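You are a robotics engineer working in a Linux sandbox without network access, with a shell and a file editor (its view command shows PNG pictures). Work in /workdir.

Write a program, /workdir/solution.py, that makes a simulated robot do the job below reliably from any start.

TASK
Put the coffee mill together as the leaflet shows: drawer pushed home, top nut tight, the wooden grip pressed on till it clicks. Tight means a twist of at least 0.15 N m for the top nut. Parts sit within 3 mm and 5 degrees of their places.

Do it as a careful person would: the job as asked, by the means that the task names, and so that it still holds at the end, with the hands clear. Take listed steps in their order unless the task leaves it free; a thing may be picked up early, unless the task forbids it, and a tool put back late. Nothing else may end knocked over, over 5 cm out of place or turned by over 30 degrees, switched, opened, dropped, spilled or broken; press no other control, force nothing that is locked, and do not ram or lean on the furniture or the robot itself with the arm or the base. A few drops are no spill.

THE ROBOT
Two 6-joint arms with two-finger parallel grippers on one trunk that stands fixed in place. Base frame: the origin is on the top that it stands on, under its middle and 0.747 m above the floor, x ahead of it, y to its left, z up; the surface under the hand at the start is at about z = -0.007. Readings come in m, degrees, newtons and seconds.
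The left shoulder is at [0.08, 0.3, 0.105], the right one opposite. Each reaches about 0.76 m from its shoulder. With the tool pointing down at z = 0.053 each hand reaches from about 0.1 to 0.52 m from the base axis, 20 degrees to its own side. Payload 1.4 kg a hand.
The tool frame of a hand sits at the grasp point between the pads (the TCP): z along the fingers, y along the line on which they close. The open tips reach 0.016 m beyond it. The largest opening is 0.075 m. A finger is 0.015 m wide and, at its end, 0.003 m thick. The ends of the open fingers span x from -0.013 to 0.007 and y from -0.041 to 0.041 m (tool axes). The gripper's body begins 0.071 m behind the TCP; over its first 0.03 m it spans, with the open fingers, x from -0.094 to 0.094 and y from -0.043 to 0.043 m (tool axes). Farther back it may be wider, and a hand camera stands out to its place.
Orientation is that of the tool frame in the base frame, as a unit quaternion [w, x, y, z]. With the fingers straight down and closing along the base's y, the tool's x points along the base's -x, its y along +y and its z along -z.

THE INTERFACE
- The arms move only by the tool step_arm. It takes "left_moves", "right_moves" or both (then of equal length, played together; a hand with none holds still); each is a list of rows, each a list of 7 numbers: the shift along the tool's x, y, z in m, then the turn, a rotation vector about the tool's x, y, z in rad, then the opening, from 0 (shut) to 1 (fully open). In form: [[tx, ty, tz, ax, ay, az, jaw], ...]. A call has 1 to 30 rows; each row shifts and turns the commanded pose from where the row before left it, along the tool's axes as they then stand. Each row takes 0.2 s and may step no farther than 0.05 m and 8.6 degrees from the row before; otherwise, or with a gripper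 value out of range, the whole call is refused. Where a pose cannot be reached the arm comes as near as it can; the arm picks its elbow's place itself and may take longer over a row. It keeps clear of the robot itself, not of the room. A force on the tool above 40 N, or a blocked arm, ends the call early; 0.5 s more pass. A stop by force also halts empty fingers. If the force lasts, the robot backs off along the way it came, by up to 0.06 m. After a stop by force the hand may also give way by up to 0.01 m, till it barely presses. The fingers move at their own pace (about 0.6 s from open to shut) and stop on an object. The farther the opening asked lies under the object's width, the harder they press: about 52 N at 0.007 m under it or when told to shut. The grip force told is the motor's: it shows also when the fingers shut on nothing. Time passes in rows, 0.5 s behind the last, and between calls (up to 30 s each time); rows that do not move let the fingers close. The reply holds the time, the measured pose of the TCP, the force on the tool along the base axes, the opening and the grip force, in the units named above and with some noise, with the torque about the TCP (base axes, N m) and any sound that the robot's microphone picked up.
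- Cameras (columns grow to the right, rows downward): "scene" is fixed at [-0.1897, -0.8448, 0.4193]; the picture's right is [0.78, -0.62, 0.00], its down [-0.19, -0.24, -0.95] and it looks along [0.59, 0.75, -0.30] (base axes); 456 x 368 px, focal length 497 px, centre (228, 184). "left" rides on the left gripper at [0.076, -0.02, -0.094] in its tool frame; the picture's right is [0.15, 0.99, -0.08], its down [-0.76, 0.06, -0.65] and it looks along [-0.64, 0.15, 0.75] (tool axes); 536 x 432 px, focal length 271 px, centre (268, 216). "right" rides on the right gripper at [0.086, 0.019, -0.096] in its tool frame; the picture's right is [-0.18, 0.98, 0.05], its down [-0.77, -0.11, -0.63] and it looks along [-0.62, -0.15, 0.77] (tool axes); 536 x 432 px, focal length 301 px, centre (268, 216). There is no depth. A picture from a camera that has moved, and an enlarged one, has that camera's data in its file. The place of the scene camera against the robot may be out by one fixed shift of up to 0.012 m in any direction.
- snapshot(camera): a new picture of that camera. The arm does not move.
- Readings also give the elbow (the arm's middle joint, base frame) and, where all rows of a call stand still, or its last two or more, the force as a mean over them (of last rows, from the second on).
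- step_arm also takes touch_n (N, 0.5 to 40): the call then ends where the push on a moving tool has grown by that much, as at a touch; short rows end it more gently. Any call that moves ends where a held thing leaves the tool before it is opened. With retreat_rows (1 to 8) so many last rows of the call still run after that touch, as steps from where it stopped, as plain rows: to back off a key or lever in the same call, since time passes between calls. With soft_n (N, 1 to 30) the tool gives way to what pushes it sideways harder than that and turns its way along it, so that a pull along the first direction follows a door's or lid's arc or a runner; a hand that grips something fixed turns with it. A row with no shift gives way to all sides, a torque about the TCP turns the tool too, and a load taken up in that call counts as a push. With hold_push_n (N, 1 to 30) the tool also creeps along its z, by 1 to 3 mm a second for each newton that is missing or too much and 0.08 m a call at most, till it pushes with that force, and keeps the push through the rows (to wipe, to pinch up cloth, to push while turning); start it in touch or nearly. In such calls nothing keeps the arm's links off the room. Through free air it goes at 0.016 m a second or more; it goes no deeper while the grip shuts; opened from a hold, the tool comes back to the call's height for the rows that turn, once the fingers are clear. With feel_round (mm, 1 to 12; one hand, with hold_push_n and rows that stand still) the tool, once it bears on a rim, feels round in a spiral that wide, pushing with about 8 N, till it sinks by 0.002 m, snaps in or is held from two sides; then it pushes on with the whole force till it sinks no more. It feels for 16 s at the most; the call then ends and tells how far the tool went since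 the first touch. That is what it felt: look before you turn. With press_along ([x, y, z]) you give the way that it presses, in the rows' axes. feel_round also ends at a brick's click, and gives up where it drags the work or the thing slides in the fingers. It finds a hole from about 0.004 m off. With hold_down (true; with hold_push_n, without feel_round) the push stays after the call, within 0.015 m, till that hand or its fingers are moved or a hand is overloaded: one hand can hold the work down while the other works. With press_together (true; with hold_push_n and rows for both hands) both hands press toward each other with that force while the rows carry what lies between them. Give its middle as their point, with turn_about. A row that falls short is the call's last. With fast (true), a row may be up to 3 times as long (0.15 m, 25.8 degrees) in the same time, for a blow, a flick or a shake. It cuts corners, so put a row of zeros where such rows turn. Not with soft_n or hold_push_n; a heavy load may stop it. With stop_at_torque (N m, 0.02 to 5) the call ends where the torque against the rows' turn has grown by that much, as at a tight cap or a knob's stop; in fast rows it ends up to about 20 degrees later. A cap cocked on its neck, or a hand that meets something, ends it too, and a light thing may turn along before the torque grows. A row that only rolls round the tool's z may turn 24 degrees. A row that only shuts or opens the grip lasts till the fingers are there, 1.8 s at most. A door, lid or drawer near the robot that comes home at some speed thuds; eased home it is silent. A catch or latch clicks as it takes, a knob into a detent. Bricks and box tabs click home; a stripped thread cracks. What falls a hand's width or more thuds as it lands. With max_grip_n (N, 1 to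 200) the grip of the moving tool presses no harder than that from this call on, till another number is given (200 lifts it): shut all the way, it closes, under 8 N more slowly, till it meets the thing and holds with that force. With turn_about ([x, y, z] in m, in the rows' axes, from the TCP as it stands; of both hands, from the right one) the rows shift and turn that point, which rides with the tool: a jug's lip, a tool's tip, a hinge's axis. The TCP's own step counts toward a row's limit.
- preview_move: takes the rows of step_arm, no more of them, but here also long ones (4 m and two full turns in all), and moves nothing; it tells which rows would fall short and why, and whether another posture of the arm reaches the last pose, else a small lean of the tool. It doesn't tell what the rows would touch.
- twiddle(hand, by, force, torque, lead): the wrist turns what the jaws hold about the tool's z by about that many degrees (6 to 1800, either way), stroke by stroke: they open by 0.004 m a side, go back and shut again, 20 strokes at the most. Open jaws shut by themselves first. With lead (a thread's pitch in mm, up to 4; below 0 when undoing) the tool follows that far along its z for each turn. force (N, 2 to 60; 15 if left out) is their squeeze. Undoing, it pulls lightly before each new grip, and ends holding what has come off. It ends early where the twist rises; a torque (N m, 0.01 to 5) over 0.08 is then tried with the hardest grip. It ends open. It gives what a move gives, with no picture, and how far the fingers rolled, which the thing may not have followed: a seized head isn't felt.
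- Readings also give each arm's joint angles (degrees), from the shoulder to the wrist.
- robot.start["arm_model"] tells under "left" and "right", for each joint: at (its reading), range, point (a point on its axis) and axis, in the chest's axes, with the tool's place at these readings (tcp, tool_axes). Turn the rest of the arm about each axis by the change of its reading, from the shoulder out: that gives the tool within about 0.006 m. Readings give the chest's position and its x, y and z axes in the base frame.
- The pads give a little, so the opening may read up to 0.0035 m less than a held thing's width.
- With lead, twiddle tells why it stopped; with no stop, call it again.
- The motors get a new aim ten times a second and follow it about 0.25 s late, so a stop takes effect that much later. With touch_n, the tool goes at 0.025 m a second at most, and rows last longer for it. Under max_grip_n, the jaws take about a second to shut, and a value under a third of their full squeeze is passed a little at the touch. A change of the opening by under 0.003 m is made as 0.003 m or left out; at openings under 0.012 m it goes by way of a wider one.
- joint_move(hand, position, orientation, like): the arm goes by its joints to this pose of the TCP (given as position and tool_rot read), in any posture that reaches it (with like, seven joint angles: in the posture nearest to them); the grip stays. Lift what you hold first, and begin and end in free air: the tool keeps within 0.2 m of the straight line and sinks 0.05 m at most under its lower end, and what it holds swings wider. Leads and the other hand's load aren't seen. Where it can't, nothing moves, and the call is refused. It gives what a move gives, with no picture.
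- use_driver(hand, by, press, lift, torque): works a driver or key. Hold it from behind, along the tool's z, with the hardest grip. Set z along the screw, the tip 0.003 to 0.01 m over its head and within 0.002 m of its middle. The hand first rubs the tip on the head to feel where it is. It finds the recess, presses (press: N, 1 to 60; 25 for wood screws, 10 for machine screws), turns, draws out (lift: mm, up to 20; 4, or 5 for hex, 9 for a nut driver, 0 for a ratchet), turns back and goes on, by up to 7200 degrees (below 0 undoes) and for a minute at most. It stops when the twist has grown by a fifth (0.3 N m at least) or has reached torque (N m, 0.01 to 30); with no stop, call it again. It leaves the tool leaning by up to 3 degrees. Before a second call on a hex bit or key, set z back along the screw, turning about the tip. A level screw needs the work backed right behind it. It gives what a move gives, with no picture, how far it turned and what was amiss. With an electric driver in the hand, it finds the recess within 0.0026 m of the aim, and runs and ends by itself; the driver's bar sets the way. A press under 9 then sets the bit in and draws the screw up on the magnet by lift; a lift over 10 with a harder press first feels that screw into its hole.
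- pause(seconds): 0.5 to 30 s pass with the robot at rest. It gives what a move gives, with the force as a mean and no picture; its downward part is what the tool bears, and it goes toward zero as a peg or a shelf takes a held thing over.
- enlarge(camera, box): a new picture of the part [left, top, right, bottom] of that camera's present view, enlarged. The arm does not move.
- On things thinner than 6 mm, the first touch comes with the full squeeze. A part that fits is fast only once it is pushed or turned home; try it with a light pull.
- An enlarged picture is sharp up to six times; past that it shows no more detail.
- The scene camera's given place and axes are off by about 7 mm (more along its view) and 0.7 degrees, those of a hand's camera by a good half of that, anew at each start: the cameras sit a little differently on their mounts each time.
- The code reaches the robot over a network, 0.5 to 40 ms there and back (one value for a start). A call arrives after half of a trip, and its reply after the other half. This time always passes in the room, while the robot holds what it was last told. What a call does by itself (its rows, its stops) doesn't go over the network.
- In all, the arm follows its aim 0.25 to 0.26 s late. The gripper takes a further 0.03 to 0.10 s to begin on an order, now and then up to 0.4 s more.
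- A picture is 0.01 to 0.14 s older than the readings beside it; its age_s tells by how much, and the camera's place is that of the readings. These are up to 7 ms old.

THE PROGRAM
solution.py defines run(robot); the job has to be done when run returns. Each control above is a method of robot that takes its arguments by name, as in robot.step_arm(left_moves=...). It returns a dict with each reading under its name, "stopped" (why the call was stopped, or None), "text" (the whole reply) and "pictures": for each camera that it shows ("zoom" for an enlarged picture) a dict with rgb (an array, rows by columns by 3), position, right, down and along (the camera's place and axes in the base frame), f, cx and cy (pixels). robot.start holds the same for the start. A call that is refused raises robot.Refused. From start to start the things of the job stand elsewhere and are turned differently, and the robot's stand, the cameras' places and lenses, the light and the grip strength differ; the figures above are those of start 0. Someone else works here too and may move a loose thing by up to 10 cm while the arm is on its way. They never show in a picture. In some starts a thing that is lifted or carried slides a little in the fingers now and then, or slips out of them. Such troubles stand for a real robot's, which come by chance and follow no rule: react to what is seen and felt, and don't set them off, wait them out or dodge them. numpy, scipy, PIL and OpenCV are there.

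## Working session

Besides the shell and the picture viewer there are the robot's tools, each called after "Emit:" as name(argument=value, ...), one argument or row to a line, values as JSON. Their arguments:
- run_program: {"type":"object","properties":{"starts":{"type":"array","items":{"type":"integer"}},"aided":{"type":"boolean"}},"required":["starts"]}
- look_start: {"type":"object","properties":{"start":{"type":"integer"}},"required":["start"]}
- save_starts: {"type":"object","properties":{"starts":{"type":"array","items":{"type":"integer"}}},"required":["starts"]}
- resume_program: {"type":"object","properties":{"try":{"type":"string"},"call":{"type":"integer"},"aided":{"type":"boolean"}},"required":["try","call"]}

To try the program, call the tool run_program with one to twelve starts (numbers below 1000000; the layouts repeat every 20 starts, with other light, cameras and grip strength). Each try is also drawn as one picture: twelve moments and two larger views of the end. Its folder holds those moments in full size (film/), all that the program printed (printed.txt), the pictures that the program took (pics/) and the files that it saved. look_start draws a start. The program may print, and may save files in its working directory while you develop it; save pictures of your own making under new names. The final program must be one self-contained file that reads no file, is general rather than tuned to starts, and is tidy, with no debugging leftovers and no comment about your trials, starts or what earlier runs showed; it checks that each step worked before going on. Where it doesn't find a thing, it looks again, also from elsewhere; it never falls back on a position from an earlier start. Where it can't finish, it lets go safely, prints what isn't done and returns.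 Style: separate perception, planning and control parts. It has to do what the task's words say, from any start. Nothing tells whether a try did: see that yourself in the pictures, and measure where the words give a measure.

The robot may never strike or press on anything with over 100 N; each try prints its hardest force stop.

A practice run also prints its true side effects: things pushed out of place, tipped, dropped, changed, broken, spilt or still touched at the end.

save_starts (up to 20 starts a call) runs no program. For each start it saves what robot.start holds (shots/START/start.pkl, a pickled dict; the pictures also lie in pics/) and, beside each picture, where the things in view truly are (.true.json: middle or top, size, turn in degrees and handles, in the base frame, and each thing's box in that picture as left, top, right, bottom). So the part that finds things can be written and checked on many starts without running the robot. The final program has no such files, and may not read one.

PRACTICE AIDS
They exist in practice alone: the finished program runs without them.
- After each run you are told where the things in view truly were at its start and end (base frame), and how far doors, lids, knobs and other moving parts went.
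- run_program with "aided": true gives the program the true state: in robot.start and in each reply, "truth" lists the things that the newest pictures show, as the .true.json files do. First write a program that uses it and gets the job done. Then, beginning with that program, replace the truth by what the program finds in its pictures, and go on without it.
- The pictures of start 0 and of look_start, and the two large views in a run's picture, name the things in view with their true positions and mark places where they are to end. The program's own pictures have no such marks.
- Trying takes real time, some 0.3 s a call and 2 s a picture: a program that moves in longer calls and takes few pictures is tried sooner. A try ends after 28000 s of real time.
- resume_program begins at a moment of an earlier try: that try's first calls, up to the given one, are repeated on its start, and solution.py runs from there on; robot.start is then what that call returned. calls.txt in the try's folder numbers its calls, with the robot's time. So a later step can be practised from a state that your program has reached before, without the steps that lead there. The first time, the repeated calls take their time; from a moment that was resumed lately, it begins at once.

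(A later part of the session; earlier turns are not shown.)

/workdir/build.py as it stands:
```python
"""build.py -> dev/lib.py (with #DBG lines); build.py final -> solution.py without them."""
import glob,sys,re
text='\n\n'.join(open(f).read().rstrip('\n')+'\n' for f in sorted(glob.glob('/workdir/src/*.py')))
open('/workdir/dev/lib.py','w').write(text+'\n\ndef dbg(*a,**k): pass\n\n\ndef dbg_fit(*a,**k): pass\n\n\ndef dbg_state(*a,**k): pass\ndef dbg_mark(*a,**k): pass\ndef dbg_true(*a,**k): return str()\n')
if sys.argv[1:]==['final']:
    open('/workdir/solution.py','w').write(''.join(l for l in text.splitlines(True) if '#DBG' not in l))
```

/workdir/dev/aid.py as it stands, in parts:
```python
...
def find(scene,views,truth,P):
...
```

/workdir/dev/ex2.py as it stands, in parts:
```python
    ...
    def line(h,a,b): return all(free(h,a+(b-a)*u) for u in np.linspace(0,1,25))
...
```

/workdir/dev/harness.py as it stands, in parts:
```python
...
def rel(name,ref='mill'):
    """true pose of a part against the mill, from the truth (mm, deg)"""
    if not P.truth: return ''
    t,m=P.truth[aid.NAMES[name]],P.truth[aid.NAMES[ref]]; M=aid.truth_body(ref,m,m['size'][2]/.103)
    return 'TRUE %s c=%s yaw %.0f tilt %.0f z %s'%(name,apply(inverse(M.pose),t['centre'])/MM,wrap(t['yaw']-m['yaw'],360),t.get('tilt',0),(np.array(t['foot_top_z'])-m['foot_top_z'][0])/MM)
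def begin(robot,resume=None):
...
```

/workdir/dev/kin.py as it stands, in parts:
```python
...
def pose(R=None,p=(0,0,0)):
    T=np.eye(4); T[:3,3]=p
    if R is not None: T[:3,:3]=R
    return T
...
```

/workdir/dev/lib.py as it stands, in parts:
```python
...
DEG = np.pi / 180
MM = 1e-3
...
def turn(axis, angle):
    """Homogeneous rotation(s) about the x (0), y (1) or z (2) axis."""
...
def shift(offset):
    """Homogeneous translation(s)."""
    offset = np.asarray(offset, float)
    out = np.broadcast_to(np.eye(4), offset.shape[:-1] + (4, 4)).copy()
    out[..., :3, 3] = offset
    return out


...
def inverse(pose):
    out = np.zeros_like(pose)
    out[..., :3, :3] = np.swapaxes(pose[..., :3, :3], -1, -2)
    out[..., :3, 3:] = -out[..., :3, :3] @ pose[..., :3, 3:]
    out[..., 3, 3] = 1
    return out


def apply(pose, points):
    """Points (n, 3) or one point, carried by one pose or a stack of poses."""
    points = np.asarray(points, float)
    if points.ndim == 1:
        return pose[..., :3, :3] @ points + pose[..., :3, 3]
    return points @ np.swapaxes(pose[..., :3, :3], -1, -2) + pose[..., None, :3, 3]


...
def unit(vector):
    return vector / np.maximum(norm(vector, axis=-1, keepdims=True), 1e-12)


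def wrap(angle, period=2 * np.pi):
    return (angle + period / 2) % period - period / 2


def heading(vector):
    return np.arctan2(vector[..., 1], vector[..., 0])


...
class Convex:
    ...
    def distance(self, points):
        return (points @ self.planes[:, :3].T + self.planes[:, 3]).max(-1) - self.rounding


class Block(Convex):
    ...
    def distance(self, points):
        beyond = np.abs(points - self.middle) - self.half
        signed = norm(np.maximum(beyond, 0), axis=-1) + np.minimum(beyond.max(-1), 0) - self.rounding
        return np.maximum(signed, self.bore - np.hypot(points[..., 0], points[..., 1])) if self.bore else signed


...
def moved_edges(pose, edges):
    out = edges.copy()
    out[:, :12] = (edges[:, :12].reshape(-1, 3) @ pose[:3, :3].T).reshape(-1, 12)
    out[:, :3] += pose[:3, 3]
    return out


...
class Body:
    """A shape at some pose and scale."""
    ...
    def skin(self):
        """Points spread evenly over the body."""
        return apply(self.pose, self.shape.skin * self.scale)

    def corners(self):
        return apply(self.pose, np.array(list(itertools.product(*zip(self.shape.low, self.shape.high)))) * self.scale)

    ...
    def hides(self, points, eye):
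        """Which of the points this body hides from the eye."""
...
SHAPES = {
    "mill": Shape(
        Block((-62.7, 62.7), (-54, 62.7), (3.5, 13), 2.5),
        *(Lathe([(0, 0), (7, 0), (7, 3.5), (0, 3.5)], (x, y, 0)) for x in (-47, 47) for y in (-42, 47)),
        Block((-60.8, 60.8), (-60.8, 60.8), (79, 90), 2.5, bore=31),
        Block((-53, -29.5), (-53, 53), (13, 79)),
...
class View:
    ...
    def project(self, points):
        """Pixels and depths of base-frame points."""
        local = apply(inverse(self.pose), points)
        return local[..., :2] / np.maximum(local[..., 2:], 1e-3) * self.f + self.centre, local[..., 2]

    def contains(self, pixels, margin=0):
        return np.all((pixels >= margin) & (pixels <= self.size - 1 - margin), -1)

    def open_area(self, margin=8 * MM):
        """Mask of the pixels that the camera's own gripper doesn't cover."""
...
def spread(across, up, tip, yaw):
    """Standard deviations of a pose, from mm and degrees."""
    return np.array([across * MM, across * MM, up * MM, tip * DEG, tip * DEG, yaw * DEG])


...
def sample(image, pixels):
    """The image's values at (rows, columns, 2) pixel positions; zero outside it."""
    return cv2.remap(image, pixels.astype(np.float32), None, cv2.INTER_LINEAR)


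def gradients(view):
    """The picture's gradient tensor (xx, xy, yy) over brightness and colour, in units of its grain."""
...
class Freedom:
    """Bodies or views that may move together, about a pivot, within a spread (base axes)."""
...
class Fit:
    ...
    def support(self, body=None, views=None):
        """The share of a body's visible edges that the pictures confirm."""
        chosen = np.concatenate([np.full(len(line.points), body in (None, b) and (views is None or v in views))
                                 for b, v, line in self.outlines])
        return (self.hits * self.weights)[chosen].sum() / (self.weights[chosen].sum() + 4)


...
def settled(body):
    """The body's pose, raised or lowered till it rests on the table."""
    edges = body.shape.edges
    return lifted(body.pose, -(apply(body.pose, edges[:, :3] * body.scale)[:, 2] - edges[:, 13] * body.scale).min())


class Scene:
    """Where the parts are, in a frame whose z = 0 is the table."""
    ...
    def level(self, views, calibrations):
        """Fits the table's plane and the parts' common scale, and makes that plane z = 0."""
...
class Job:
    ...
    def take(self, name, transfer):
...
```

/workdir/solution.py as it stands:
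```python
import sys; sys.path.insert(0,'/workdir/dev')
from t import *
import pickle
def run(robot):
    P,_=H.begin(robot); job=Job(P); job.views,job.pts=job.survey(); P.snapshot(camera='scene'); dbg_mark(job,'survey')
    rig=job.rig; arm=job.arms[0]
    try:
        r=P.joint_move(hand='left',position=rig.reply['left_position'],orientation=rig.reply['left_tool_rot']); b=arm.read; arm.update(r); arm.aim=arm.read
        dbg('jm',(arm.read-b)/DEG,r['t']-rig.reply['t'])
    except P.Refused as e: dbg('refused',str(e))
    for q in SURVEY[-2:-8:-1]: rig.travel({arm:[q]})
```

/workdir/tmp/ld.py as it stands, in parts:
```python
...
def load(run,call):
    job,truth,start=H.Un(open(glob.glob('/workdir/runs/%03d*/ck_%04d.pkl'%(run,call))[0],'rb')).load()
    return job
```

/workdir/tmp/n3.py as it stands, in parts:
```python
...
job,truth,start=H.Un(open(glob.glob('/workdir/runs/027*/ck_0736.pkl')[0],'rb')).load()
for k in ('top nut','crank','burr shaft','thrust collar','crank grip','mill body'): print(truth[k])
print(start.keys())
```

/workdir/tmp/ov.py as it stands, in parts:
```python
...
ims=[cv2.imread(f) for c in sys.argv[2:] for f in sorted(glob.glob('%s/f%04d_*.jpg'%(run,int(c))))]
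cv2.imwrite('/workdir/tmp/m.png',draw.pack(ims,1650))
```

```bash
cd /workdir && cat > tmp/d0.py <<'E'
import harness,pickle,time
from lib import *
ims=[]
for n in range(20):
    V,P,T=pickle.load(open(f'tmp/sv_{n}.pkl','rb'))
    z=T['mill body']['foot_top_z'][0]
    X,Y=np.meshgrid(np.arange(.72,-.1,-.003),np.arange(.72,-.72,-.003),indexing='ij'); G=np.stack([X,Y,0*X+z],-1)
    S=[]
    for v in V:
        px,d=v.project(G); im=sample(v.rgb,px).astype(np.float32); m=(sample(v.open_area(),px)==255)&(d>.05); im[~m]=np.nan; S.append(im)
    S=np.array(S); c=np.isfinite(S[...,0]).sum(0)
    S.sort(0); im=np.take_along_axis(S,np.broadcast_to((c//2)[None,...,None],(1,*c.shape,3)),0)[0]
    im=np.nan_to_num(im).astype(np.uint8).copy(); cv2.putText(im,str(n),(3,14),0,.5,(255,255,0)); ims.append(im)
    low=P[abs(P[:,2]-z)<.012]
    print(n,z,len(low),np.median(low[:,2]) if len(low) else None)
cv2.imwrite('tmp/m.png',np.vstack([np.hstack(ims[k:k+4]) for k in range(0,20,4)])[...,::-1])
print(c[::20,::20])
E
time ./py tmp/d0.py
```

```text
0 -0.007 63 -0.002334067602481752
1 -0.006 63 0.0009980262458236108
2 -0.008 91 -0.0023375586023804363
3 -0.007 81 -0.0027076915139164644
4 -0.008 76 -0.004342037583922011
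5 -0.009 71 -0.00367731248366593
6 -0.001 74 0.004137697626647656
7 -0.003 91 -1.1591713479618002e-05
8 -0.003 73 0.0015322439086262202
9 0.0 77 0.003632976381711872
10 -0.002 90 0.0011671003243762567
11 -0.004 94 -0.0007852350655294348
12 0.0 89 0.0036957817164966667
13 -0.009 61 -0.0033354427235975375
14 -0.004 98 -0.0014249453944455356
15 -0.007 61 -0.0033941213384797893
16 -0.005 81 -0.00012940446334909773
17 -0.002 83 0.0036274850560628694
18 -0.006 89 -0.000414311633993443
19 -0.006 89 -0.0020706953299456763
[[12 11 12 11 11 13 15 17 18 17 20 21 21 20 18 16 18 17 14 13 12 11 11 12]
 [12 10 10 11 11 12 15 16 17 19 20 21 22 22 19 18 17 17 14 12 11 10 10 11]
 [14 12  9  9  9 12 15 16 15 15 19 20 20 19 19 19 18 16 13 12  9 10 11 10]
 [10 12 11 11  8 11 15 15 15 15 18 16 14 14 13 15 15 12 12 10  9 10  9  9]
 [10 12 11 10 11 12 13 13 13 15 13 14 12 10 14 14 13 12 11 11  9  8  8  8]
 [ 8  9  9  9 10 10 11 12 13 11 13 14 10 12 11 13 10 10 11 10  9  7  8  8]
 [ 8  7  8  8  8 11 11 11 12 12 10 10 11 10  9  9 11 12 11  9  6  7  7  7]
 [ 8  7  6  7  8  8 11  9 10 10  9 10 10 10 10  8  9  9  8  6  6  6  5  7]
 [ 7  7  6  7  7  7  8  9  9 10  8  9  9  9  8  7  7  7  7  7  7  5  6  7]
 [ 5  5  5  6  7  7  6  7  7  8  9  9  9 10  7  6  6  7  5  7  8  6  5  5]
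 [ 4  5  5  5  8  8  6  6  8  7  8  9 10 10  8  5  7  7  5  7  8  6  5  5]
 [ 2  6  6  6  7  9  6  6  7  6  8  8  9  9  8  6  6  7  5  6  6  5  5  5]
 [ 2  5  5  5  4  6  5  6  4  7  8  6  5  5  6  6  3  5  5  6  4  4  4  4]
 [ 2  3  4  3  3  2  4  2  4  5  5  4  4  3  3  4  3  4  3  3  3  3  3  3]]
real	0m10.388s
user	0m10.833s
sys	0m0.977s
```

View /workdir/tmp/m.png

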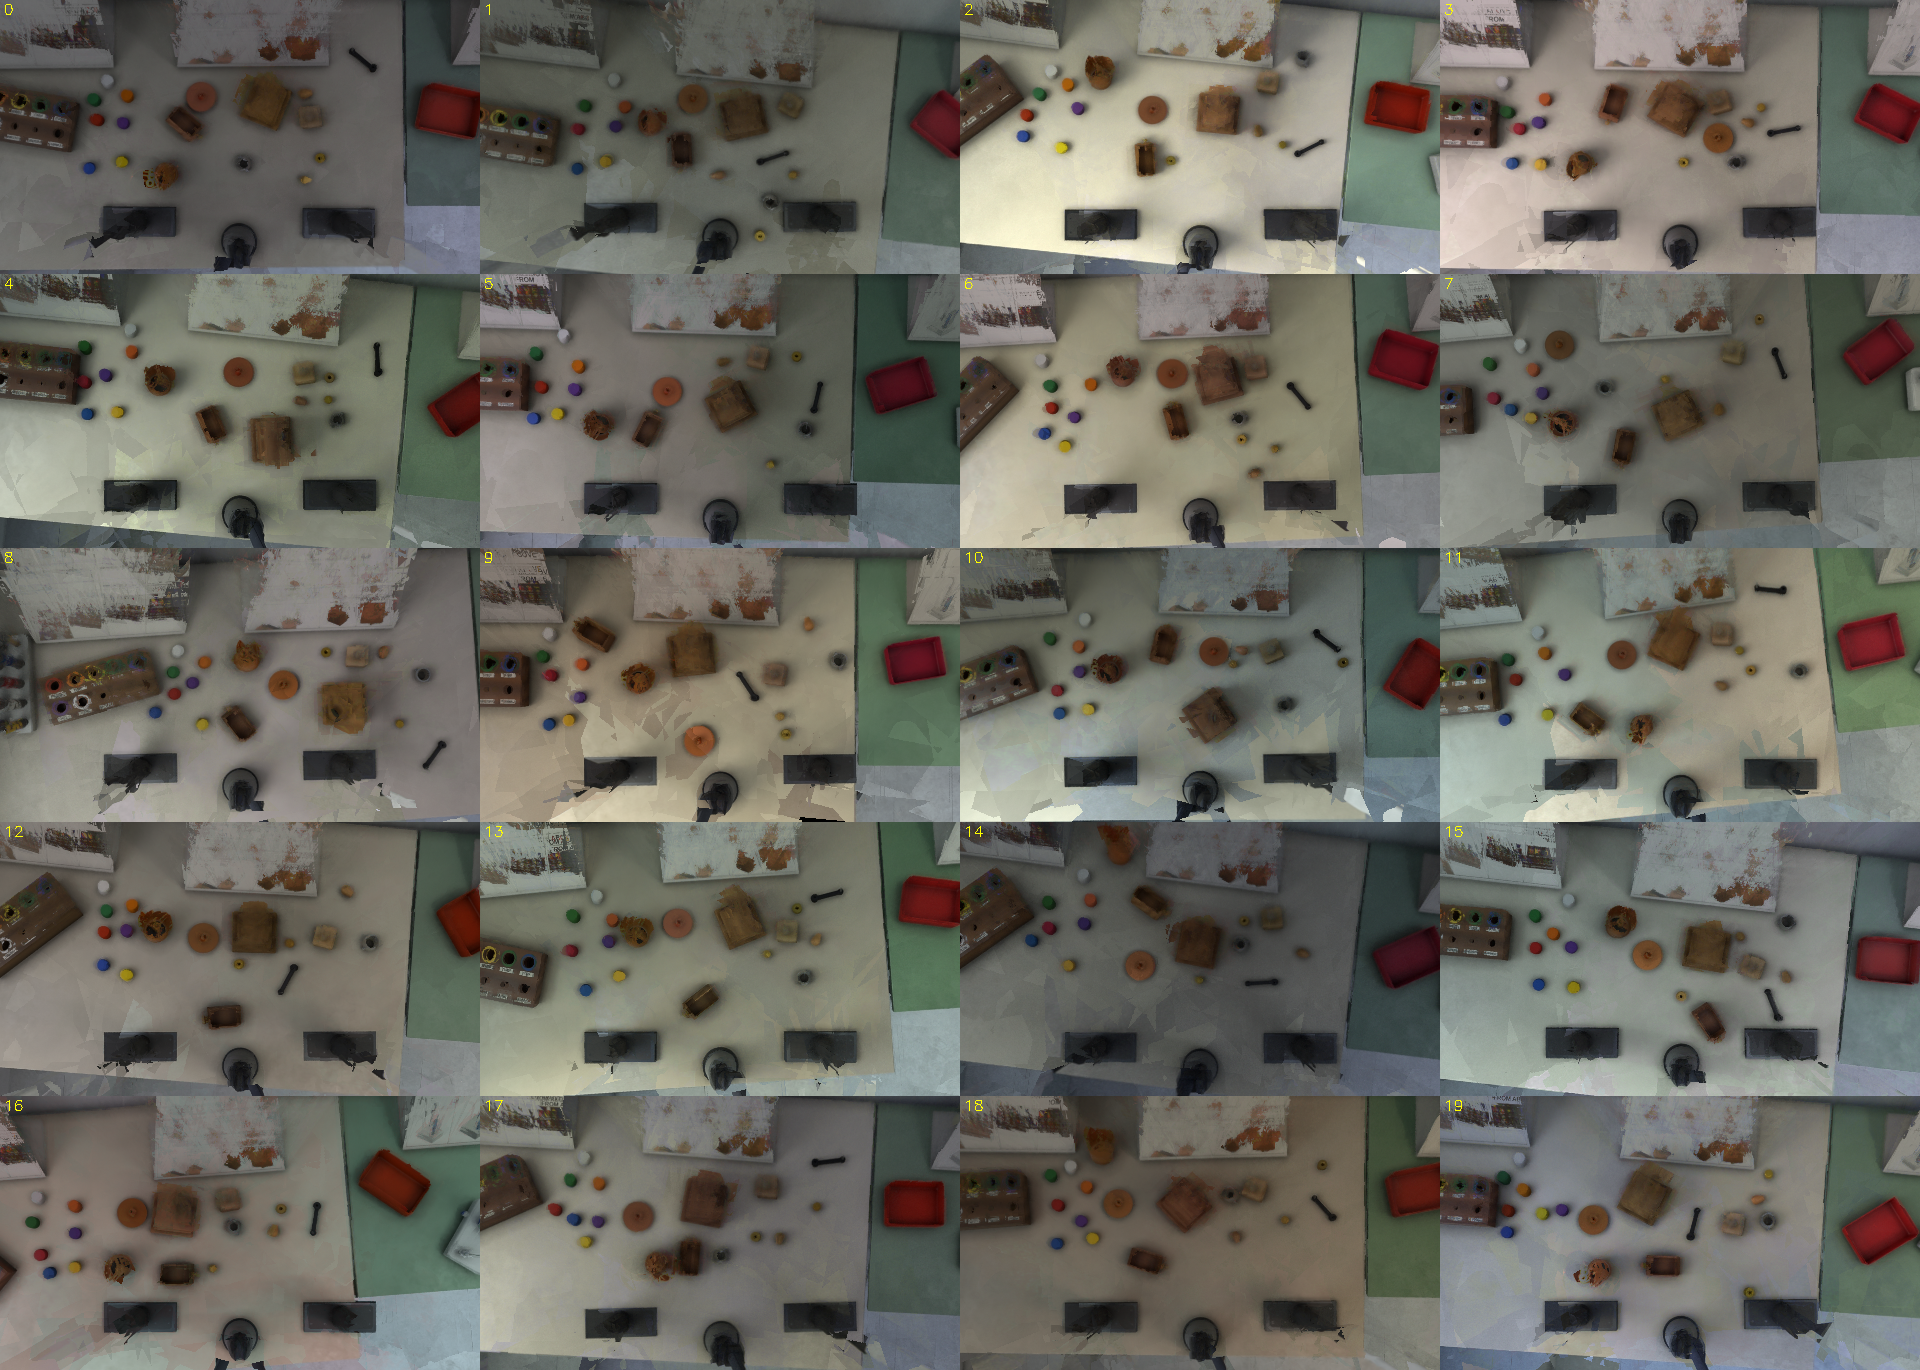

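```bash
cd /workdir && cat > tmp/d1.py <<'E'
import harness,pickle,time,aid,sys
from lib import *
import lib
np.set_printoptions(precision=1,suppress=True,linewidth=200)
lib.dbg=lambda *a,**k: print(*a) if a[0]=='level' else None
out={}
for n in map(int,sys.argv[2:]):
    V,P,T=pickle.load(open(f'tmp/sv_{n}.pkl','rb')); t0=time.time()
    S=Scene(); aid.find(S,V,T,P)
    out[n]={k:(b.pose.copy(),b.scale) for k,b in S.parts.items()}
    print(n,'z',np.array([(b.pose-settled(b))[2,3] for b in S.parts.values()])/MM,'%.0fs'%(time.time()-t0),[ (k,T[N].get('tilt')) for k,N in aid.NAMES.items() if T[N].get('tilt',0)>1 and k!='grip'])
    S.level(V,[])
pickle.dump(out,open(sys.argv[1],'wb'))
if n==19:
  for k,t in T.items():
    if t['name'] not in aid.NAMES.values(): print(t['name'],t['centre'],t['size'],t['foot_top_z'])
E
export OMP_NUM_THREADS=1 OPENBLAS_NUM_THREADS=1; (./py tmp/d1.py tmp/ref0.pkl 0 1 2 3 4 5 6 7 8 9 > tmp/o0 & ./py tmp/d1.py tmp/ref1.pkl 10 11 12 13 14 15 16 17 18 19 > tmp/o1; wait; cat tmp/o0 tmp/o1)
```

```text
0 z [-11.   -9.1  -9.2  -3.1  -7.2  -7.7 -11.4  -9.6 -13.   -6.2 -11.1] 3s []
level [-9.3 -0.   0.9  0. ] scale 1.0064
1 z [-11.9  -9.7 -11.5  -5.8  -6.8 -11.1 -13.1  -5.5 -10.8 -11.   -9. ] 4s []
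level [-10.2   0.1   1.   -0. ] scale 0.9896
2 z [-11.2  -9.6 -14.2  -7.9 -13.5 -15.6 -13.2  -9.2  -9.6 -11.2 -11.6] 3s []
level [-9.2 -0.   1.1 -0. ] scale 0.9647
3 z [-13.4 -12.3 -12.9  -7.6 -10.5 -10.  -12.5 -10.2 -12.2 -15.5 -14. ] 4s []
level [-12.2   0.2   1.1   0. ] scale 1.0119
4 z [-11.3  -9.6 -12.2  -5.5 -11.6 -12.1 -13.3 -13.1 -13.8 -11.7 -12. ] 3s []
level [-11.7   0.    0.7  -0. ] scale 1.0100
5 z [-11.3 -11.4 -13.4  -7.2 -10.7 -10.6 -13.1 -13.9 -10.5  -8.9 -13.2] 3s []
level [-10.4   0.    0.9   0. ] scale 0.9771
6 z [-4.8 -1.9 -4.3  1.8 -2.5 -4.3 -4.5 -1.7 -3.4 -1.3 -0. ] 4s []
level [-2.3  0.1  0.9  0. ] scale 0.9973
7 z [ -6.8  -3.9 -10.7  -4.2 -11.5  -6.  -10.9 -13.5 -10.9  -9.1  -6.9] 4s []
level [-6.2  0.2  1.2  0. ] scale 0.9814
8 z [ -7.6  -6.9  -9.1  -1.7  -1.8 -10.3 -10.  -10.7  -4.2  -9.8  -9.7] 3s []
level [-8.8 -0.1  1.1 -0. ] scale 0.9957
9 z [-6.  -3.3 -2.9  3.1 -4.  -2.2  0.  -1.2 -3.7 -1.6 -7.3] 3s []
level [-4.   0.   1.2  0. ] scale 1.0316
10 z [ -6.  -10.5 -10.2  -4.2  -6.7  -8.3 -10.9  -8.9 -11.4  -9.6 -10.3] 3s []
level [-7.4  0.1  1.3  0. ] scale 0.9916
11 z [-10.6  -5.1 -11.2  -4.3 -10.   -6.  -10.6  -9.1 -14.  -11.6  -7.9] 3s []
level [-7.   0.   1.4  0. ] scale 0.9789
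12 z [-5.4  0.6 -2.2  5.5 -3.1 -4.2 -4.5 -3.1 -2.5 -3.4 -6.9] 3s []
level [-3.4 -0.1  1.3  0. ] scale 1.0246
13 z [-13.1  -8.3 -11.6  -5.5  -9.6 -11.6 -12.2 -13.9 -14.1 -10.3 -11.9] 4s []
level [-10.3   0.1   0.9  -0. ] scale 0.9965
14 z [ -9.6 -11.5 -10.7  -4.3  -9.  -16.   -8.1 -11.2  -5.8  -6.8  -7.9] 3s []
level [-7.5  0.1  1.4 -0. ] scale 0.9893
15 z [-12.3  -5.9 -10.1  -3.6 -13.2 -14.1 -12.6  -8.6  -8.2 -12.8 -10.1] 3s []
level [-11.7  -0.1   1.5  -0. ] scale 1.0124
16 z [-11.4  -6.9 -11.6  -3.6 -10.2  -7.5 -10.8 -11.6 -10.4  -7.3 -10.1] 3s []
level [-9.6 -0.   1.3  0. ] scale 1.0093
17 z [-5.1 -0.9 -4.5  1.9 -1.6 -0.2 -2.4 -2.9 -6.5 -3.7 -4.4] 3s []
level [-2.6  0.1  1.   0. ] scale 1.0156
18 z [-12.   -9.2 -13.5  -7.7 -12.7 -16.2 -13.5 -14.4 -11.6 -11.2 -10.1] 3s []
level [-9.7 -0.   1.1  0. ] scale 0.9820
19 z [-13.7  -8.9 -11.   -4.2 -11.2  -8.1 -10.2  -7.5 -11.4 -15.1 -13. ] 3s []
level [-11.    0.    1.2   0. ] scale 1.0103
tube cap [0.373, 0.353, 0.003] [0.035, 0.035, 0.017] [-0.006, 0.011]
tube cap [0.363, 0.411, 0.003] [0.035, 0.035, 0.017] [-0.006, 0.011]
tube cap [0.434, 0.466, 0.003] [0.035, 0.035, 0.017] [-0.006, 0.011]
tube cap [0.372, 0.514, 0.003] [0.035, 0.035, 0.017] [-0.006, 0.011]
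tube cap [0.525, 0.477, 0.003] [0.035, 0.035, 0.017] [-0.006, 0.011]
scrap tray [0.301, -0.587, 0.012] [0.172, 0.127, 0.036] [-0.006, 0.03]
tube cap [0.471, 0.526, 0.003] [0.035, 0.035, 0.017] [-0.006, 0.011]
tube cap [0.308, 0.517, 0.003] [0.035, 0.035, 0.017] [-0.006, 0.011]
filter housing [0.327, -0.837, 0.095] [0.061, 0.061, 0.134] [0.028, 0.162]
dose stand [0.399, 0.694, 0.017] [0.289, 0.13, 0.045] [-0.006, 0.039]
water filter [0.285, -0.792, 0.092] [0.236, 0.137, 0.196] [-0.006, 0.191]
centring cap [0.327, -0.837, 0.142] [0.05, 0.05, 0.023] [0.13, 0.153]
stained cartridge [0.327, -0.837, 0.083] [0.041, 0.04, 0.11] [0.028, 0.138]
leaflet [0.605, -0.031, 0.121] [0.403, 0.185, 0.254] [-0.006, 0.249]
```

```bash
cd /workdir && cat > src/34_search.py <<'E'
# ---------------------------------------------------------------------------
# Perception: searching the table
#
# All pictures are projected onto level planes. An edge that truly lies in such
# a plane falls on the same place from everywhere, so it stands out in their mean.
# ---------------------------------------------------------------------------

CELL, LAYER = 2.5 * MM, 4 * MM
WORK_AREA = np.array([[-0.1, -0.75], [0.75, 0.75]])


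def ground_cells(area, cell):
    return np.stack(np.meshgrid(*(np.arange(low, high, cell) for low, high in area.T), 0, indexing="ij"), -1)[:, :, 0]


def edges_from_above(view, reach=1.5, size=401):
    """A picture's edges as a camera that looks straight down would see them.

    Per pixel: the edge's merit times the cosine and the sine of twice its angle, and a weight that is in both.
    """
    if "from above" not in view.cache:
        slopes = np.linspace(-reach, reach, size)
        rays = np.stack(np.meshgrid(slopes, slopes, -1, indexing="ij"), -1)[:, :, 0]
        pixels = np.clip(view.project(view.pose[:3, 3] + rays)[0], -1e4, 1e4)
        xx, xy, yy = sample(gradients(view), pixels).transpose(2, 0, 1)
        u, v = (np.gradient(pixels, axis=0) + 1j * np.gradient(pixels, axis=1)).transpose(2, 0, 1)
        strength = np.maximum(np.sqrt(np.hypot(xx - yy, 2 * xy)) - 1.5, 0)
        weight = (sample(view.open_area(), pixels) == 255) / (rays ** 2).sum(-1)
        edge = np.exp(1j * np.angle(xx * u * u + 2 * xy * u * v + yy * v * v)) * strength / (strength + 3) * weight
        view.cache["from above"] = np.dstack([edge.real, edge.imag, weight]).astype(np.float32)
    return view.cache["from above"], (size - 1) / (2 * reach)


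class EdgeVolume:
    """The level edges over an area of the table, layer by layer."""

    def __init__(self, views, area):
        self.views, self.cells, self.layers = views, ground_cells(area, CELL), {}

    def layer(self, index):
        if index not in self.layers:
            total = 0
            for view in self.views:
                edges, focal = edges_from_above(view)
                height = max(view.pose[2, 3] - index * LAYER, 0.02)
                corner = (self.cells[0, 0] - view.pose[:3, 3])[1::-1] * focal / height + len(edges) // 2
                warp = np.c_[np.eye(2) * CELL * focal / height, corner]
                total += cv2.warpAffine(edges, warp, self.cells.shape[1::-1], flags=cv2.INTER_LINEAR | cv2.WARP_INVERSE_MAP)
            self.layers[index] = cv2.GaussianBlur(total[..., :2] / (total[..., 2:] + 0.3), (0, 0), 0.6)
        return self.layers[index]

    def candidates(self, body, yaws, count):
        """The likeliest poses of a body that rests as it does now, and their scores."""
        middle = body.corners().mean(0) * [1, 1, 0]
        points, tangents, weights = level_edges(body)
        border = int(norm((points - middle)[:, :2], axis=1).max() / CELL) + 2
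        heights, which = np.unique(np.round(points[:, 2] / LAYER).astype(int), return_inverse=True)
        volume = np.pad([self.layer(k).view(np.complex64)[..., 0] for k in heights], [(0, 0)] + [(border, border)] * 2)
        width = volume.shape[2]
        inner = np.arange(volume[0].size).reshape(-1, width)[border:-border, border:-border].ravel()
        best, best_yaw = np.zeros(len(inner)), np.zeros(len(inner))
        for yaw in yaws:
            steps = np.round(apply(turn(2, yaw), points - middle)[:, :2] / CELL).astype(int)
            offsets = which * volume[0].size + steps @ [width, 1]
            factors = (weights * np.exp(-2j * (heading(tangents) + yaw + np.pi / 2))).astype(np.complex64)
            live, score = inner, np.zeros(len(inner), np.float32)
            for k, (offset, factor) in enumerate(zip(offsets, factors), 1):
                score += (volume.take(live + offset) * factor).real
                if k in (12, 40):
                    keep = score > 0.07 * weights[:k].sum()
                    live, score = live[keep], score[keep]
            at = np.searchsorted(inner, live)
            best_yaw[at[score > best[at]]] = yaw
            best[at] = np.maximum(best[at], score)
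        found, cells = [], self.cells.reshape(-1, 3)
        while len(found) < count and best.max() > 0:
            k = best.argmax()
            found.append((shift(cells[k]) @ turn(2, best_yaw[k]) @ shift(-middle) @ body.pose, best[k]))
            best[norm(cells - cells[k], axis=1) < border * CELL] = 0
        return found


def level_edges(body, limit=160):
    """Points, tangents and weights of a body's level edges, weighted by how often they show from above."""
    edges = moved_edges(body.pose, body.shape.edges * np.r_[[body.scale] * 3, [1] * 11])
    edges = edges[np.abs(edges[:, 5]) < 0.35]
    points = edges[:, :3] + (edges[:, 13:] + 0.3 * MM) * unit(edges[:, 6:9] + edges[:, 9:12])
    weights = np.zeros(len(edges))
    for sight in apply(turn(2, np.arange(8) * np.pi / 4 + 0.1), [0.3, 0, 0.7]):
        first, second = edges[:, 6:9] @ sight > 0, edges[:, 9:12] @ sight > 0
        shows = (first != second) + 0.4 * (first & second & (edges[:, 12] > 0) & (edges[:, 13] == 0))
        weights += shows * ~body.hides(points, body.pose[:3, 3] + sight)
    pick = np.random.default_rng(0).permutation(np.searchsorted(np.cumsum(weights) / weights.sum(),
                                                                (np.arange(limit) + 0.5) / limit))
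    return points[pick], edges[pick, 3:6], np.full(limit, 1 / limit)
E
python3 build.py; cat > tmp/dl.py <<'E'
import harness,pickle,time,aid,sys
from lib import *
import lib
np.set_printoptions(precision=1,suppress=True,linewidth=200)
REF={**pickle.load(open('tmp/ref0.pkl','rb')),**pickle.load(open('tmp/ref1.pkl','rb'))}
C=shift([.3,0,0])@inverse(shift([.3,0,-.008])@turn(1,1.1*DEG))
def load(n):
    V,P,T=pickle.load(open(f'tmp/sv_{n}.pkl','rb'))
    for v in V: v.pose=C@v.pose; v.tool=C@v.tool
    for c in {id(v.calibration):v.calibration for v in V}.values(): c.told_base=C@c.told_base
    return V,apply(C,P),T,{k:Body(SHAPES[k],C@p,s) for k,(p,s) in REF[n].items()}
E
cat > tmp/d2.py <<'E'
from dl import *
YAW={'mill':np.arange(0,90,3),'drawer':np.arange(0,360,5),'holder':np.arange(0,90,6),'ring':np.arange(0,180,20),'crank':np.arange(0,180,3),'grip':np.arange(0,360,15)}
for n in map(int,sys.argv[1:]):
    V,P,T,R=load(n); t0=time.time(); E=EdgeVolume(V,WORK_AREA); line=[]
    for k in SHAPES:
        if k=='shaft': continue
        b=Body(SHAPES[k],turn(1,77*DEG*(k=='grip'))); b.pose=settled(b)
        c=E.candidates(b,YAW.get(k,np.zeros(1))*DEG,12)
        d=[norm((b.at(p).corners().mean(0)-R[k].corners().mean(0))[:2]) for p,s in c]; i=int(np.argmin(d))
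        oth=max([s for j,(p,s) in enumerate(c) if j!=i],default=0)
        line.append('%s #%d %.0f %02.0f/%02.0f'%(k[:3],i,d[i]/MM,c[i][1]*100,oth*100))
    print(n,' | '.join(line),'%.0fs'%(time.time()-t0),len(E.layers),flush=True)
E
cat > par <<'E'
#!/bin/bash
# par script : runs it on layouts 0-9 and 10-19 side by side
export OMP_NUM_THREADS=1 OPENBLAS_NUM_THREADS=1
./py $1 $(seq 0 9) > tmp/o0 2>&1 & ./py $1 $(seq 10 19) > tmp/o1 2>&1; wait; cat tmp/o0 tmp/o1
E
chmod +x par; ./par tmp/d2.py
```

```text
0 mil #0 3 49/20 | dra #0 1 50/29 | hol #0 0 43/38 | rin #1 2 51/53 | hop #0 1 57/23 | lid #0 1 62/28 | col #0 0 62/47 | cra #0 1 39/26 | nut #0 1 64/60 | gri #0 1 49/48 8s 22
1 mil #0 2 41/22 | dra #0 1 46/30 | hol #0 1 40/39 | rin #2 1 45/50 | hop #0 1 56/23 | lid #0 2 55/28 | col #0 3 56/50 | cra #0 3 38/22 | nut #0 2 61/59 | gri #0 1 61/47 8s 22
2 mil #0 3 52/14 | dra #0 3 53/26 | hol #0 2 45/41 | rin #5 0 42/51 | hop #0 3 56/22 | lid #0 1 60/31 | col #0 1 61/48 | cra #0 2 42/27 | nut #0 1 68/65 | gri #0 2 59/51 8s 22
3 mil #0 2 55/17 | dra #0 2 54/28 | hol #1 1 40/40 | rin #0 2 51/48 | hop #0 1 57/22 | lid #0 2 62/31 | col #0 1 62/53 | cra #0 2 40/24 | nut #1 0 64/65 | gri #0 3 61/48 8s 22
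4 mil #0 2 52/16 | dra #0 2 54/31 | hol #0 1 45/41 | rin #4 1 44/49 | hop #0 1 59/19 | lid #0 2 64/30 | col #0 1 53/44 | cra #0 1 37/24 | nut #0 1 64/53 | gri #0 1 59/49 9s 22
5 mil #0 1 46/18 | dra #0 0 51/27 | hol #0 1 43/39 | rin #3 1 48/52 | hop #0 1 58/27 | lid #0 2 64/34 | col #0 1 56/49 | cra #0 3 36/22 | nut #0 1 64/58 | gri #0 1 61/49 7s 22
6 mil #0 3 44/15 | dra #0 1 53/24 | hol #1 4 35/36 | rin #6 2 48/53 | hop #0 1 54/22 | lid #0 2 57/27 | col #0 1 60/41 | cra #0 1 40/25 | nut #1 1 63/73 | gri #0 1 57/55 8s 22
7 mil #0 3 50/15 | dra #0 1 54/28 | hol #0 1 46/40 | rin #0 2 47/46 | hop #0 0 63/25 | lid #0 2 65/34 | col #0 1 49/39 | cra #0 2 37/25 | nut #0 1 54/52 | gri #0 1 59/44 7s 22
8 mil #0 3 50/21 | dra #0 1 53/25 | hol #0 1 45/38 | rin #1 4 50/53 | hop #0 1 57/24 | lid #0 1 65/27 | col #0 2 58/52 | cra #0 20 43/21 | nut #0 1 72/65 | gri #0 1 58/50 7s 22
9 mil #0 0 42/18 | dra #0 6 52/28 | hol #0 1 41/38 | rin #2 3 46/51 | hop #0 1 54/26 | lid #0 3 62/33 | col #0 1 56/43 | cra #0 1 42/25 | nut #1 2 64/67 | gri #0 4 59/53 7s 22
10 mil #0 1 53/21 | dra #0 1 52/25 | hol #0 1 43/35 | rin #5 0 42/46 | hop #0 1 59/24 | lid #0 1 63/29 | col #0 1 51/41 | cra #0 1 30/27 | nut #0 0 60/54 | gri #0 1 57/47 9s 22
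11 mil #0 3 50/19 | dra #0 1 53/29 | hol #0 2 40/39 | rin #5 1 44/51 | hop #0 1 62/25 | lid #0 2 62/32 | col #0 2 58/46 | cra #0 2 39/28 | nut #1 0 63/64 | gri #0 3 61/47 8s 22
12 mil #0 1 48/16 | dra #0 1 56/24 | hol #0 3 42/41 | rin #6 1 44/55 | hop #0 2 56/24 | lid #0 0 61/31 | col #0 1 57/38 | cra #0 2 40/25 | nut #1 0 53/70 | gri #0 3 55/54 8s 22
13 mil #0 1 52/22 | dra #0 1 53/32 | hol #0 1 43/43 | rin #1 1 50/54 | hop #0 1 59/24 | lid #0 1 62/31 | col #0 1 54/45 | cra #0 2 35/22 | nut #0 2 61/55 | gri #0 1 61/50 8s 22
14 mil #0 2 46/13 | dra #0 2 48/25 | hol #0 1 46/34 | rin #4 2 40/44 | hop #0 2 51/22 | lid #0 1 64/28 | col #0 1 48/43 | cra #0 2 39/21 | nut #0 1 65/54 | gri #0 2 59/47 8s 22
15 mil #0 3 53/16 | dra #0 2 54/29 | hol #0 1 46/44 | rin #2 1 45/50 | hop #0 1 56/22 | lid #0 1 63/31 | col #0 1 62/40 | cra #0 2 37/20 | nut #1 3 48/64 | gri #0 1 52/46 8s 22
16 mil #0 0 52/15 | dra #0 1 57/30 | hol #0 1 46/44 | rin #0 1 53/51 | hop #0 0 59/22 | lid #0 0 60/35 | col #0 1 58/49 | cra #0 1 46/25 | nut #0 0 71/56 | gri #0 1 62/50 8s 22
17 mil #0 1 39/13 | dra #0 2 46/24 | hol #0 3 39/29 | rin #7 1 39/49 | hop #0 2 49/23 | lid #0 1 54/26 | col #0 1 54/43 | cra #0 3 32/20 | nut #1 1 65/66 | gri #0 1 57/51 7s 22
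18 mil #0 1 52/17 | dra #0 0 56/30 | hol #0 1 45/45 | rin #7 1 40/52 | hop #0 3 54/27 | lid #0 1 65/30 | col #0 1 48/44 | cra #0 1 40/22 | nut #0 1 65/50 | gri #0 1 54/49 7s 22
19 mil #0 2 46/15 | dra #0 3 54/27 | hol #1 0 43/48 | rin #0 2 49/47 | hop #0 1 54/20 | lid #0 1 64/31 | col #0 2 57/48 | cra #0 2 35/27 | nut #1 1 59/60 | gri #0 2 62/47 7s 22
```

```bash
cd /workdir && cat > tmp/d3.py <<'E'
from dl import *
YAW={'mill':np.arange(0,90,3),'drawer':np.arange(0,180,5),'holder':np.arange(0,90,6),'ring':np.arange(0,180,20),'crank':np.arange(0,180,3),'grip':np.arange(0,360,15)}
TW={'mill':4,'drawer':2,'crank':2,'grip':2}
def near(V,b,k=10):
    c=b.corners().mean(0)
    return sorted([v for v in V if v.contains(v.project(c)[0],10) and v.open_area()[tuple(v.project(c)[0].astype(int)[::-1])]],key=lambda v:norm(v.pose[:3,3]-c))[:k]
def colour(b,vs):
    c=b.corners().mean(0); p=c+.6*(b.skin()-c); ring=c*[1,1,0]+apply(turn(2,ALL_ROUND),[norm(b.corners()[0]-c)+.015,0,0]); o=[]
    for v in vs:
        a,g=(np.median(np.log(sample(v.rgb,v.project(x)[0][None])[0]+5.),0) for x in (p,ring)); o.append(a-g)
    r,g,bl=np.median(o,0); return np.array([g,r-g,g-bl])*10
res=[]
for n in map(int,sys.argv[1:]):
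    V,P,T,R=load(n); t0=time.time(); E=EdgeVolume(V,WORK_AREA); line=[]; got={}
    for k in ['mill','hopper','lid','drawer','crank','holder','grip','collar','nut','ring']:
        b=Body(SHAPES[k],turn(1,77*DEG*(k=='grip')),got['mill'].scale if got else 1.); b.pose=settled(b); out=[]
        c=E.candidates(b,YAW.get(k,np.zeros(1))*DEG,14)
        for p,s in c:
            m=b.at(p).corners().mean(0)
            if s<.7*c[0][1] or any(o.distance(m[None])[0]<.004 for o in got.values()): continue
            tw=[]
            for a in np.arange(TW.get(k,1))*2*np.pi/TW.get(k,1):
                x=b.at(shift(m)@turn(2,a)@shift(-m)@p); vs=near(V,x)
                F=Fit([x],vs,[Freedom([x],spread(3,2,0,0 if k in ROUND else 4),m)],got.values(),scale_spread=.015*(k=='mill')).run(); tw.append((F.support(),x))
            su,x=max(tw,key=lambda t:t[0]); out.append((su,x,s,colour(x,vs),sorted(t[0] for t in tw)))
        d=[norm((o[1].corners().mean(0)-R[k].corners().mean(0))[:2]) for o in out]; i=int(np.argmin(d)); got[k]=out[i][1]
        oth=max([o[0] for j,o in enumerate(out) if j!=i],default=0)
        dy=wrap(heading(got[k].pose[:3,0])-heading(R[k].pose[:3,0]),{'holder':np.pi/2,'ring':np.pi}.get(k,2*np.pi))/DEG*(k not in ROUND)
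        line.append('%s%s %02.0f/%02.0f%s'%(k[:3],' !d%.0f y%.0f'%(d[i]/MM,dy) if d[i]>.002 or abs(dy)>5 else '',out[i][0]*100,oth*100,'(%.0f)'%(100*out[i][4][-2]) if k in TW else ''))
        res+=[(n,k,j==i,o[0],o[2],o[3]) for j,o in enumerate(out)]
    print(n,' '.join(line),'%.0fs'%(time.time()-t0),flush=True)
pickle.dump(res,open('tmp/col%s.pkl'%sys.argv[1],'wb'))
E
./par tmp/d3.py; ./py -c "
import pickle,numpy as np
np.set_printoptions(precision=1,suppress=True)
r=pickle.load(open('tmp/col0.pkl','rb'))+pickle.load(open('tmp/col10.pkl','rb'))
for k in dict.fromkeys(x[1] for x in r):
    c=np.array([x[5] for x in r if x[1]==k and x[2]]); print(k,c.mean(0),c.std(0),c.min(0),c.max(0))
for x in r:
    if x[0] in(3,17) and x[1]=='ring': print(x[2],'%.2f'%x[3],x[5])
"
```

```text
0 mil 67/00(61) hop 59/00 lid 78/00 dra !d17 y180 48/00(39) cra 68/00(43) hol 86/69 gri !d0 y5 86/58(42) col 69/24 nut 86/48 rin 64/30 16s
1 mil 60/00(55) hop 53/00 lid 75/00 dra !d17 y-180 47/30(31) cra 62/00(43) hol 80/65 gri !d0 y-5 88/51(47) col 75/23 nut 78/42 rin !d1 y-8 41/27 16s
2 mil 70/00(65) hop 65/00 lid 82/00 dra 66/00(34) cra 75/00(41) hol 87/63 gri 94/67(46) col 76/26 nut 73/62 rin 52/26 16s
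3 mil 66/00(64) hop 56/00 lid 81/00 dra !d17 y180 49/00(35) cra 69/00(41) hol 84/74 gri 94/63(38) col 77/24 nut 72/60 rin 54/33 17s
4 mil 71/00(68) hop 66/00 lid 81/00 dra !d17 y180 48/00(37) cra 75/00(43) hol 90/60 gri 90/50(36) col 81/26 nut 74/60 rin 65/32 19s
5 mil 68/00(62) hop 64/00 lid 84/00 dra 69/00(35) cra 71/00(43) hol 88/65 gri 91/54(39) col 75/23 nut 83/30 rin 61/33 18s
6 mil 73/00(66) hop 66/00 lid 85/00 dra 72/00(42) cra 75/00(43) hol 87/50 gri 89/67(46) col 87/00 nut 81/55 rin 60/26 17s
7 mil 72/00(66) hop 66/00 lid 86/00 dra !d17 y180 53/00(38) cra 74/00(45) hol 87/54 gri 86/46(46) col 73/23 nut 73/41 rin !d3 y-1 66/31 17s
8 mil 64/00(59) hop 55/00 lid 74/00 dra 67/00(36) cra !d19 y2 59/00(40) hol 80/55 gri 72/59(43) col 63/23 nut 59/25 rin !d3 y-4 59/35 17s
9 mil 70/00(68) hop 57/00 lid 85/00 dra !d3 y-0 73/00(36) cra 69/00(43) hol 83/66 gri 97/60(38) col 86/25 nut 78/62 rin 62/28 14s
10 mil 68/00(67) hop 56/00 lid 79/00 dra 73/00(43) cra 71/30(42) hol 89/78 gri !d0 y-5 91/62(33) col 73/25 nut 75/00 rin 59/26 15s
11 mil 68/00(63) hop 58/00 lid 84/00 dra !d17 y-180 47/00(41) cra 60/00(42) hol 84/74 gri 91/58(40) col 76/22 nut 67/00 rin 63/33 16s
12 mil 72/00(70) hop 64/00 lid 86/00 dra !d18 y179 51/00(40) cra 72/00(45) hol 89/72 gri 87/62(40) col 83/00 nut 78/54 rin !d0 y-12 64/25 17s
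13 mil 72/00(69) hop 63/00 lid 86/00 dra !d17 y180 60/00(43) cra 72/00(44) hol 87/48 gri 94/45(42) col 74/29 nut 83/35 rin 68/32 16s
14 mil 62/00(59) hop 68/00 lid 84/00 dra !d17 y180 48/00(32) cra 68/00(41) hol 85/80 gri !d0 y5 86/36(41) col 72/23 nut 72/00 rin !d0 y-9 50/29 16s
15 mil 69/00(66) hop 67/00 lid 80/00 dra !d16 y-180 50/00(39) cra 71/00(44) hol 85/78 gri 88/62(43) col 85/00 nut 81/52 rin 62/35 18s
16 mil 72/00(67) hop 62/00 lid 87/00 dra 71/00(41) cra 76/00(46) hol 85/57 gri 97/42(45) col 79/26 nut 81/63 rin 64/30 17s
17 mil 56/00(51) hop 45/00 lid 73/00 dra 56/00(40) cra 66/00(41) hol 87/32 gri 80/57(42) col 67/19 nut 64/58 rin 43/25 16s
18 mil 68/00(62) hop 64/00 lid 85/00 dra !d17 y-180 50/00(38) cra 67/00(43) hol 85/48 gri 88/46(47) col 76/23 nut 80/30 rin 58/30 19s
19 mil 69/00(64) hop 62/00 lid 85/00 dra 78/00(43) cra 70/32(44) hol 84/72 gri !d0 y5 92/52(36) col 75/24 nut 75/00 rin 63/29 16s
mill [-6.2  2.4  2.6] [1.2 0.5 0.9] [-9.3  1.4  1. ] [-4.5  3.3  4.5]
hopper [-11.5   4.3   4. ] [2.6 1.2 1.9] [-15.    1.8   1.1] [-5.8  6.   8. ]
lid [-6.6  4.4  3.7] [1.7 0.6 1.3] [-9.8  3.2  1.4] [-4.5  5.9  6.1]
drawer [-13.7   3.5   2.6] [1.4 0.6 0.9] [-17.2   1.9   1.3] [-11.4   4.3   4.6]
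crank [-13.6  -0.4  -1.2] [1.6 0.2 0.4] [-17.2  -0.7  -2. ] [-11.1   0.   -0.4]
holder [-2.9  1.3  1.6] [1.  0.3 0.6] [-4.7  0.6  0.3] [-1.3  1.9  2.6]
grip [-3.9  2.6  3.6] [1.3 0.4 0.9] [-6.1  2.   2.1] [-0.5  3.3  5.2]
collar [-3.6  1.5  7. ] [1.8 0.4 1.7] [-7.6  0.5  4.5] [0.8 1.9 9.8]
nut [-2.5  1.7  7.2] [1.7 0.4 1.5] [-5.3  1.   4.8] [ 1.6  2.4 10.2]
ring [-10.5  -0.1  -0.1] [1.6 0.2 0.4] [-13.1  -0.5  -0.7] [-6.9  0.3  1. ]
True 0.54 [-11.1  -0.2  -0.3]
False 0.33 [-15.7   1.   -1.9]
False 0.22 [-8.  -3.8 -5.7]
False 0.26 [-1.3  1.8  9.2]
False 0.13 [-1.7  1.   7. ]
False 0.28 [-10.5  -1.6   3.3]
False 0.23 [-7.5  5.9  4.6]
False 0.22 [-9.  10.3 -1.3]
False 0.21 [-11.6   2.8  -6.7]
False 0.26 [-2.1  0.9  0.2]
False 0.26 [-2.6 -7.9  4. ]
False 0.22 [-6.3  5.2  7.8]
False 0.21 [-2.   0.9  9.9]
False 0.21 [-13.   10.6   0.5]
False 0.19 [-11.    3.   -6.9]
False 0.21 [-9.8 -4.2 -5.4]
False 0.25 [-6.6 -6.1  4.2]
False 0.19 [-4.4  0.9  4.9]
True 0.43 [-9.  -0.3  0.3]
```

```bash
cd /workdir && cat > tmp/d4.py <<'E'
from dl import *
ims=[]
for n in (1,8,9,10,14,19):
    V,P,T,R=load(n); G=ground_cells(WORK_AREA,.003); S=[];Ed=[]
    for v in V:
        m=v.open_area()
        for b in R.values():
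            cv2.fillConvexPoly(m,cv2.convexHull(np.clip(v.project(apply(b.pose,b.shape.edges[:,:3]))[0],-2e4,2e4).astype(np.int32)),0) if (v.project(b.corners())[1]>.02).all() else 0
        m=cv2.erode(m,np.ones((9,9),np.uint8))
        px=np.clip(v.project(G)[0],-1e4,1e4); ok=(sample(m,px)==255)&(norm(G-v.pose[:3,3],axis=-1)<2.4*v.pose[2,3])
        xx,xy,yy=sample(gradients(v),px).transpose(2,0,1); e=np.sqrt(xx+yy)
        c=np.log(sample(v.rgb,px)+8.)
        if ok.sum()<100: continue
        c-=np.median(c[ok],0); x=np.dstack([c,e]).astype(np.float32); x[~ok]=np.nan; S.append(x)
    S=np.array(S); c=np.isfinite(S[...,0]).sum(0); S.sort(0); im=np.nan_to_num(np.take_along_axis(S,np.broadcast_to((c//2)[None,...,None],(1,*c.shape,4)),0)[0],nan=-9)
    a=np.clip(np.exp(im[...,:3])*170,0,255).astype(np.uint8); e=np.repeat(np.clip(im[...,3:]*25,0,255),3,2).astype(np.uint8); h=a.copy()//2
    for p in P[np.argsort(P[:,2])]: cv2.circle(h,tuple(((p[:2]-WORK_AREA[0])/.003).astype(int)[::-1].tolist()),1,cv2.applyColorMap(np.uint8([[np.clip(p[2]*1000,0,255)]]),cv2.COLORMAP_JET)[0,0,::-1].tolist(),-1)
    ims.append(np.hstack([x[::-1,::-1] for x in (a,e,h)]))
cv2.imwrite('tmp/m.png',np.vstack(ims)[...,::-1])
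E
./py tmp/d4.py
```

```text
(no output)
```

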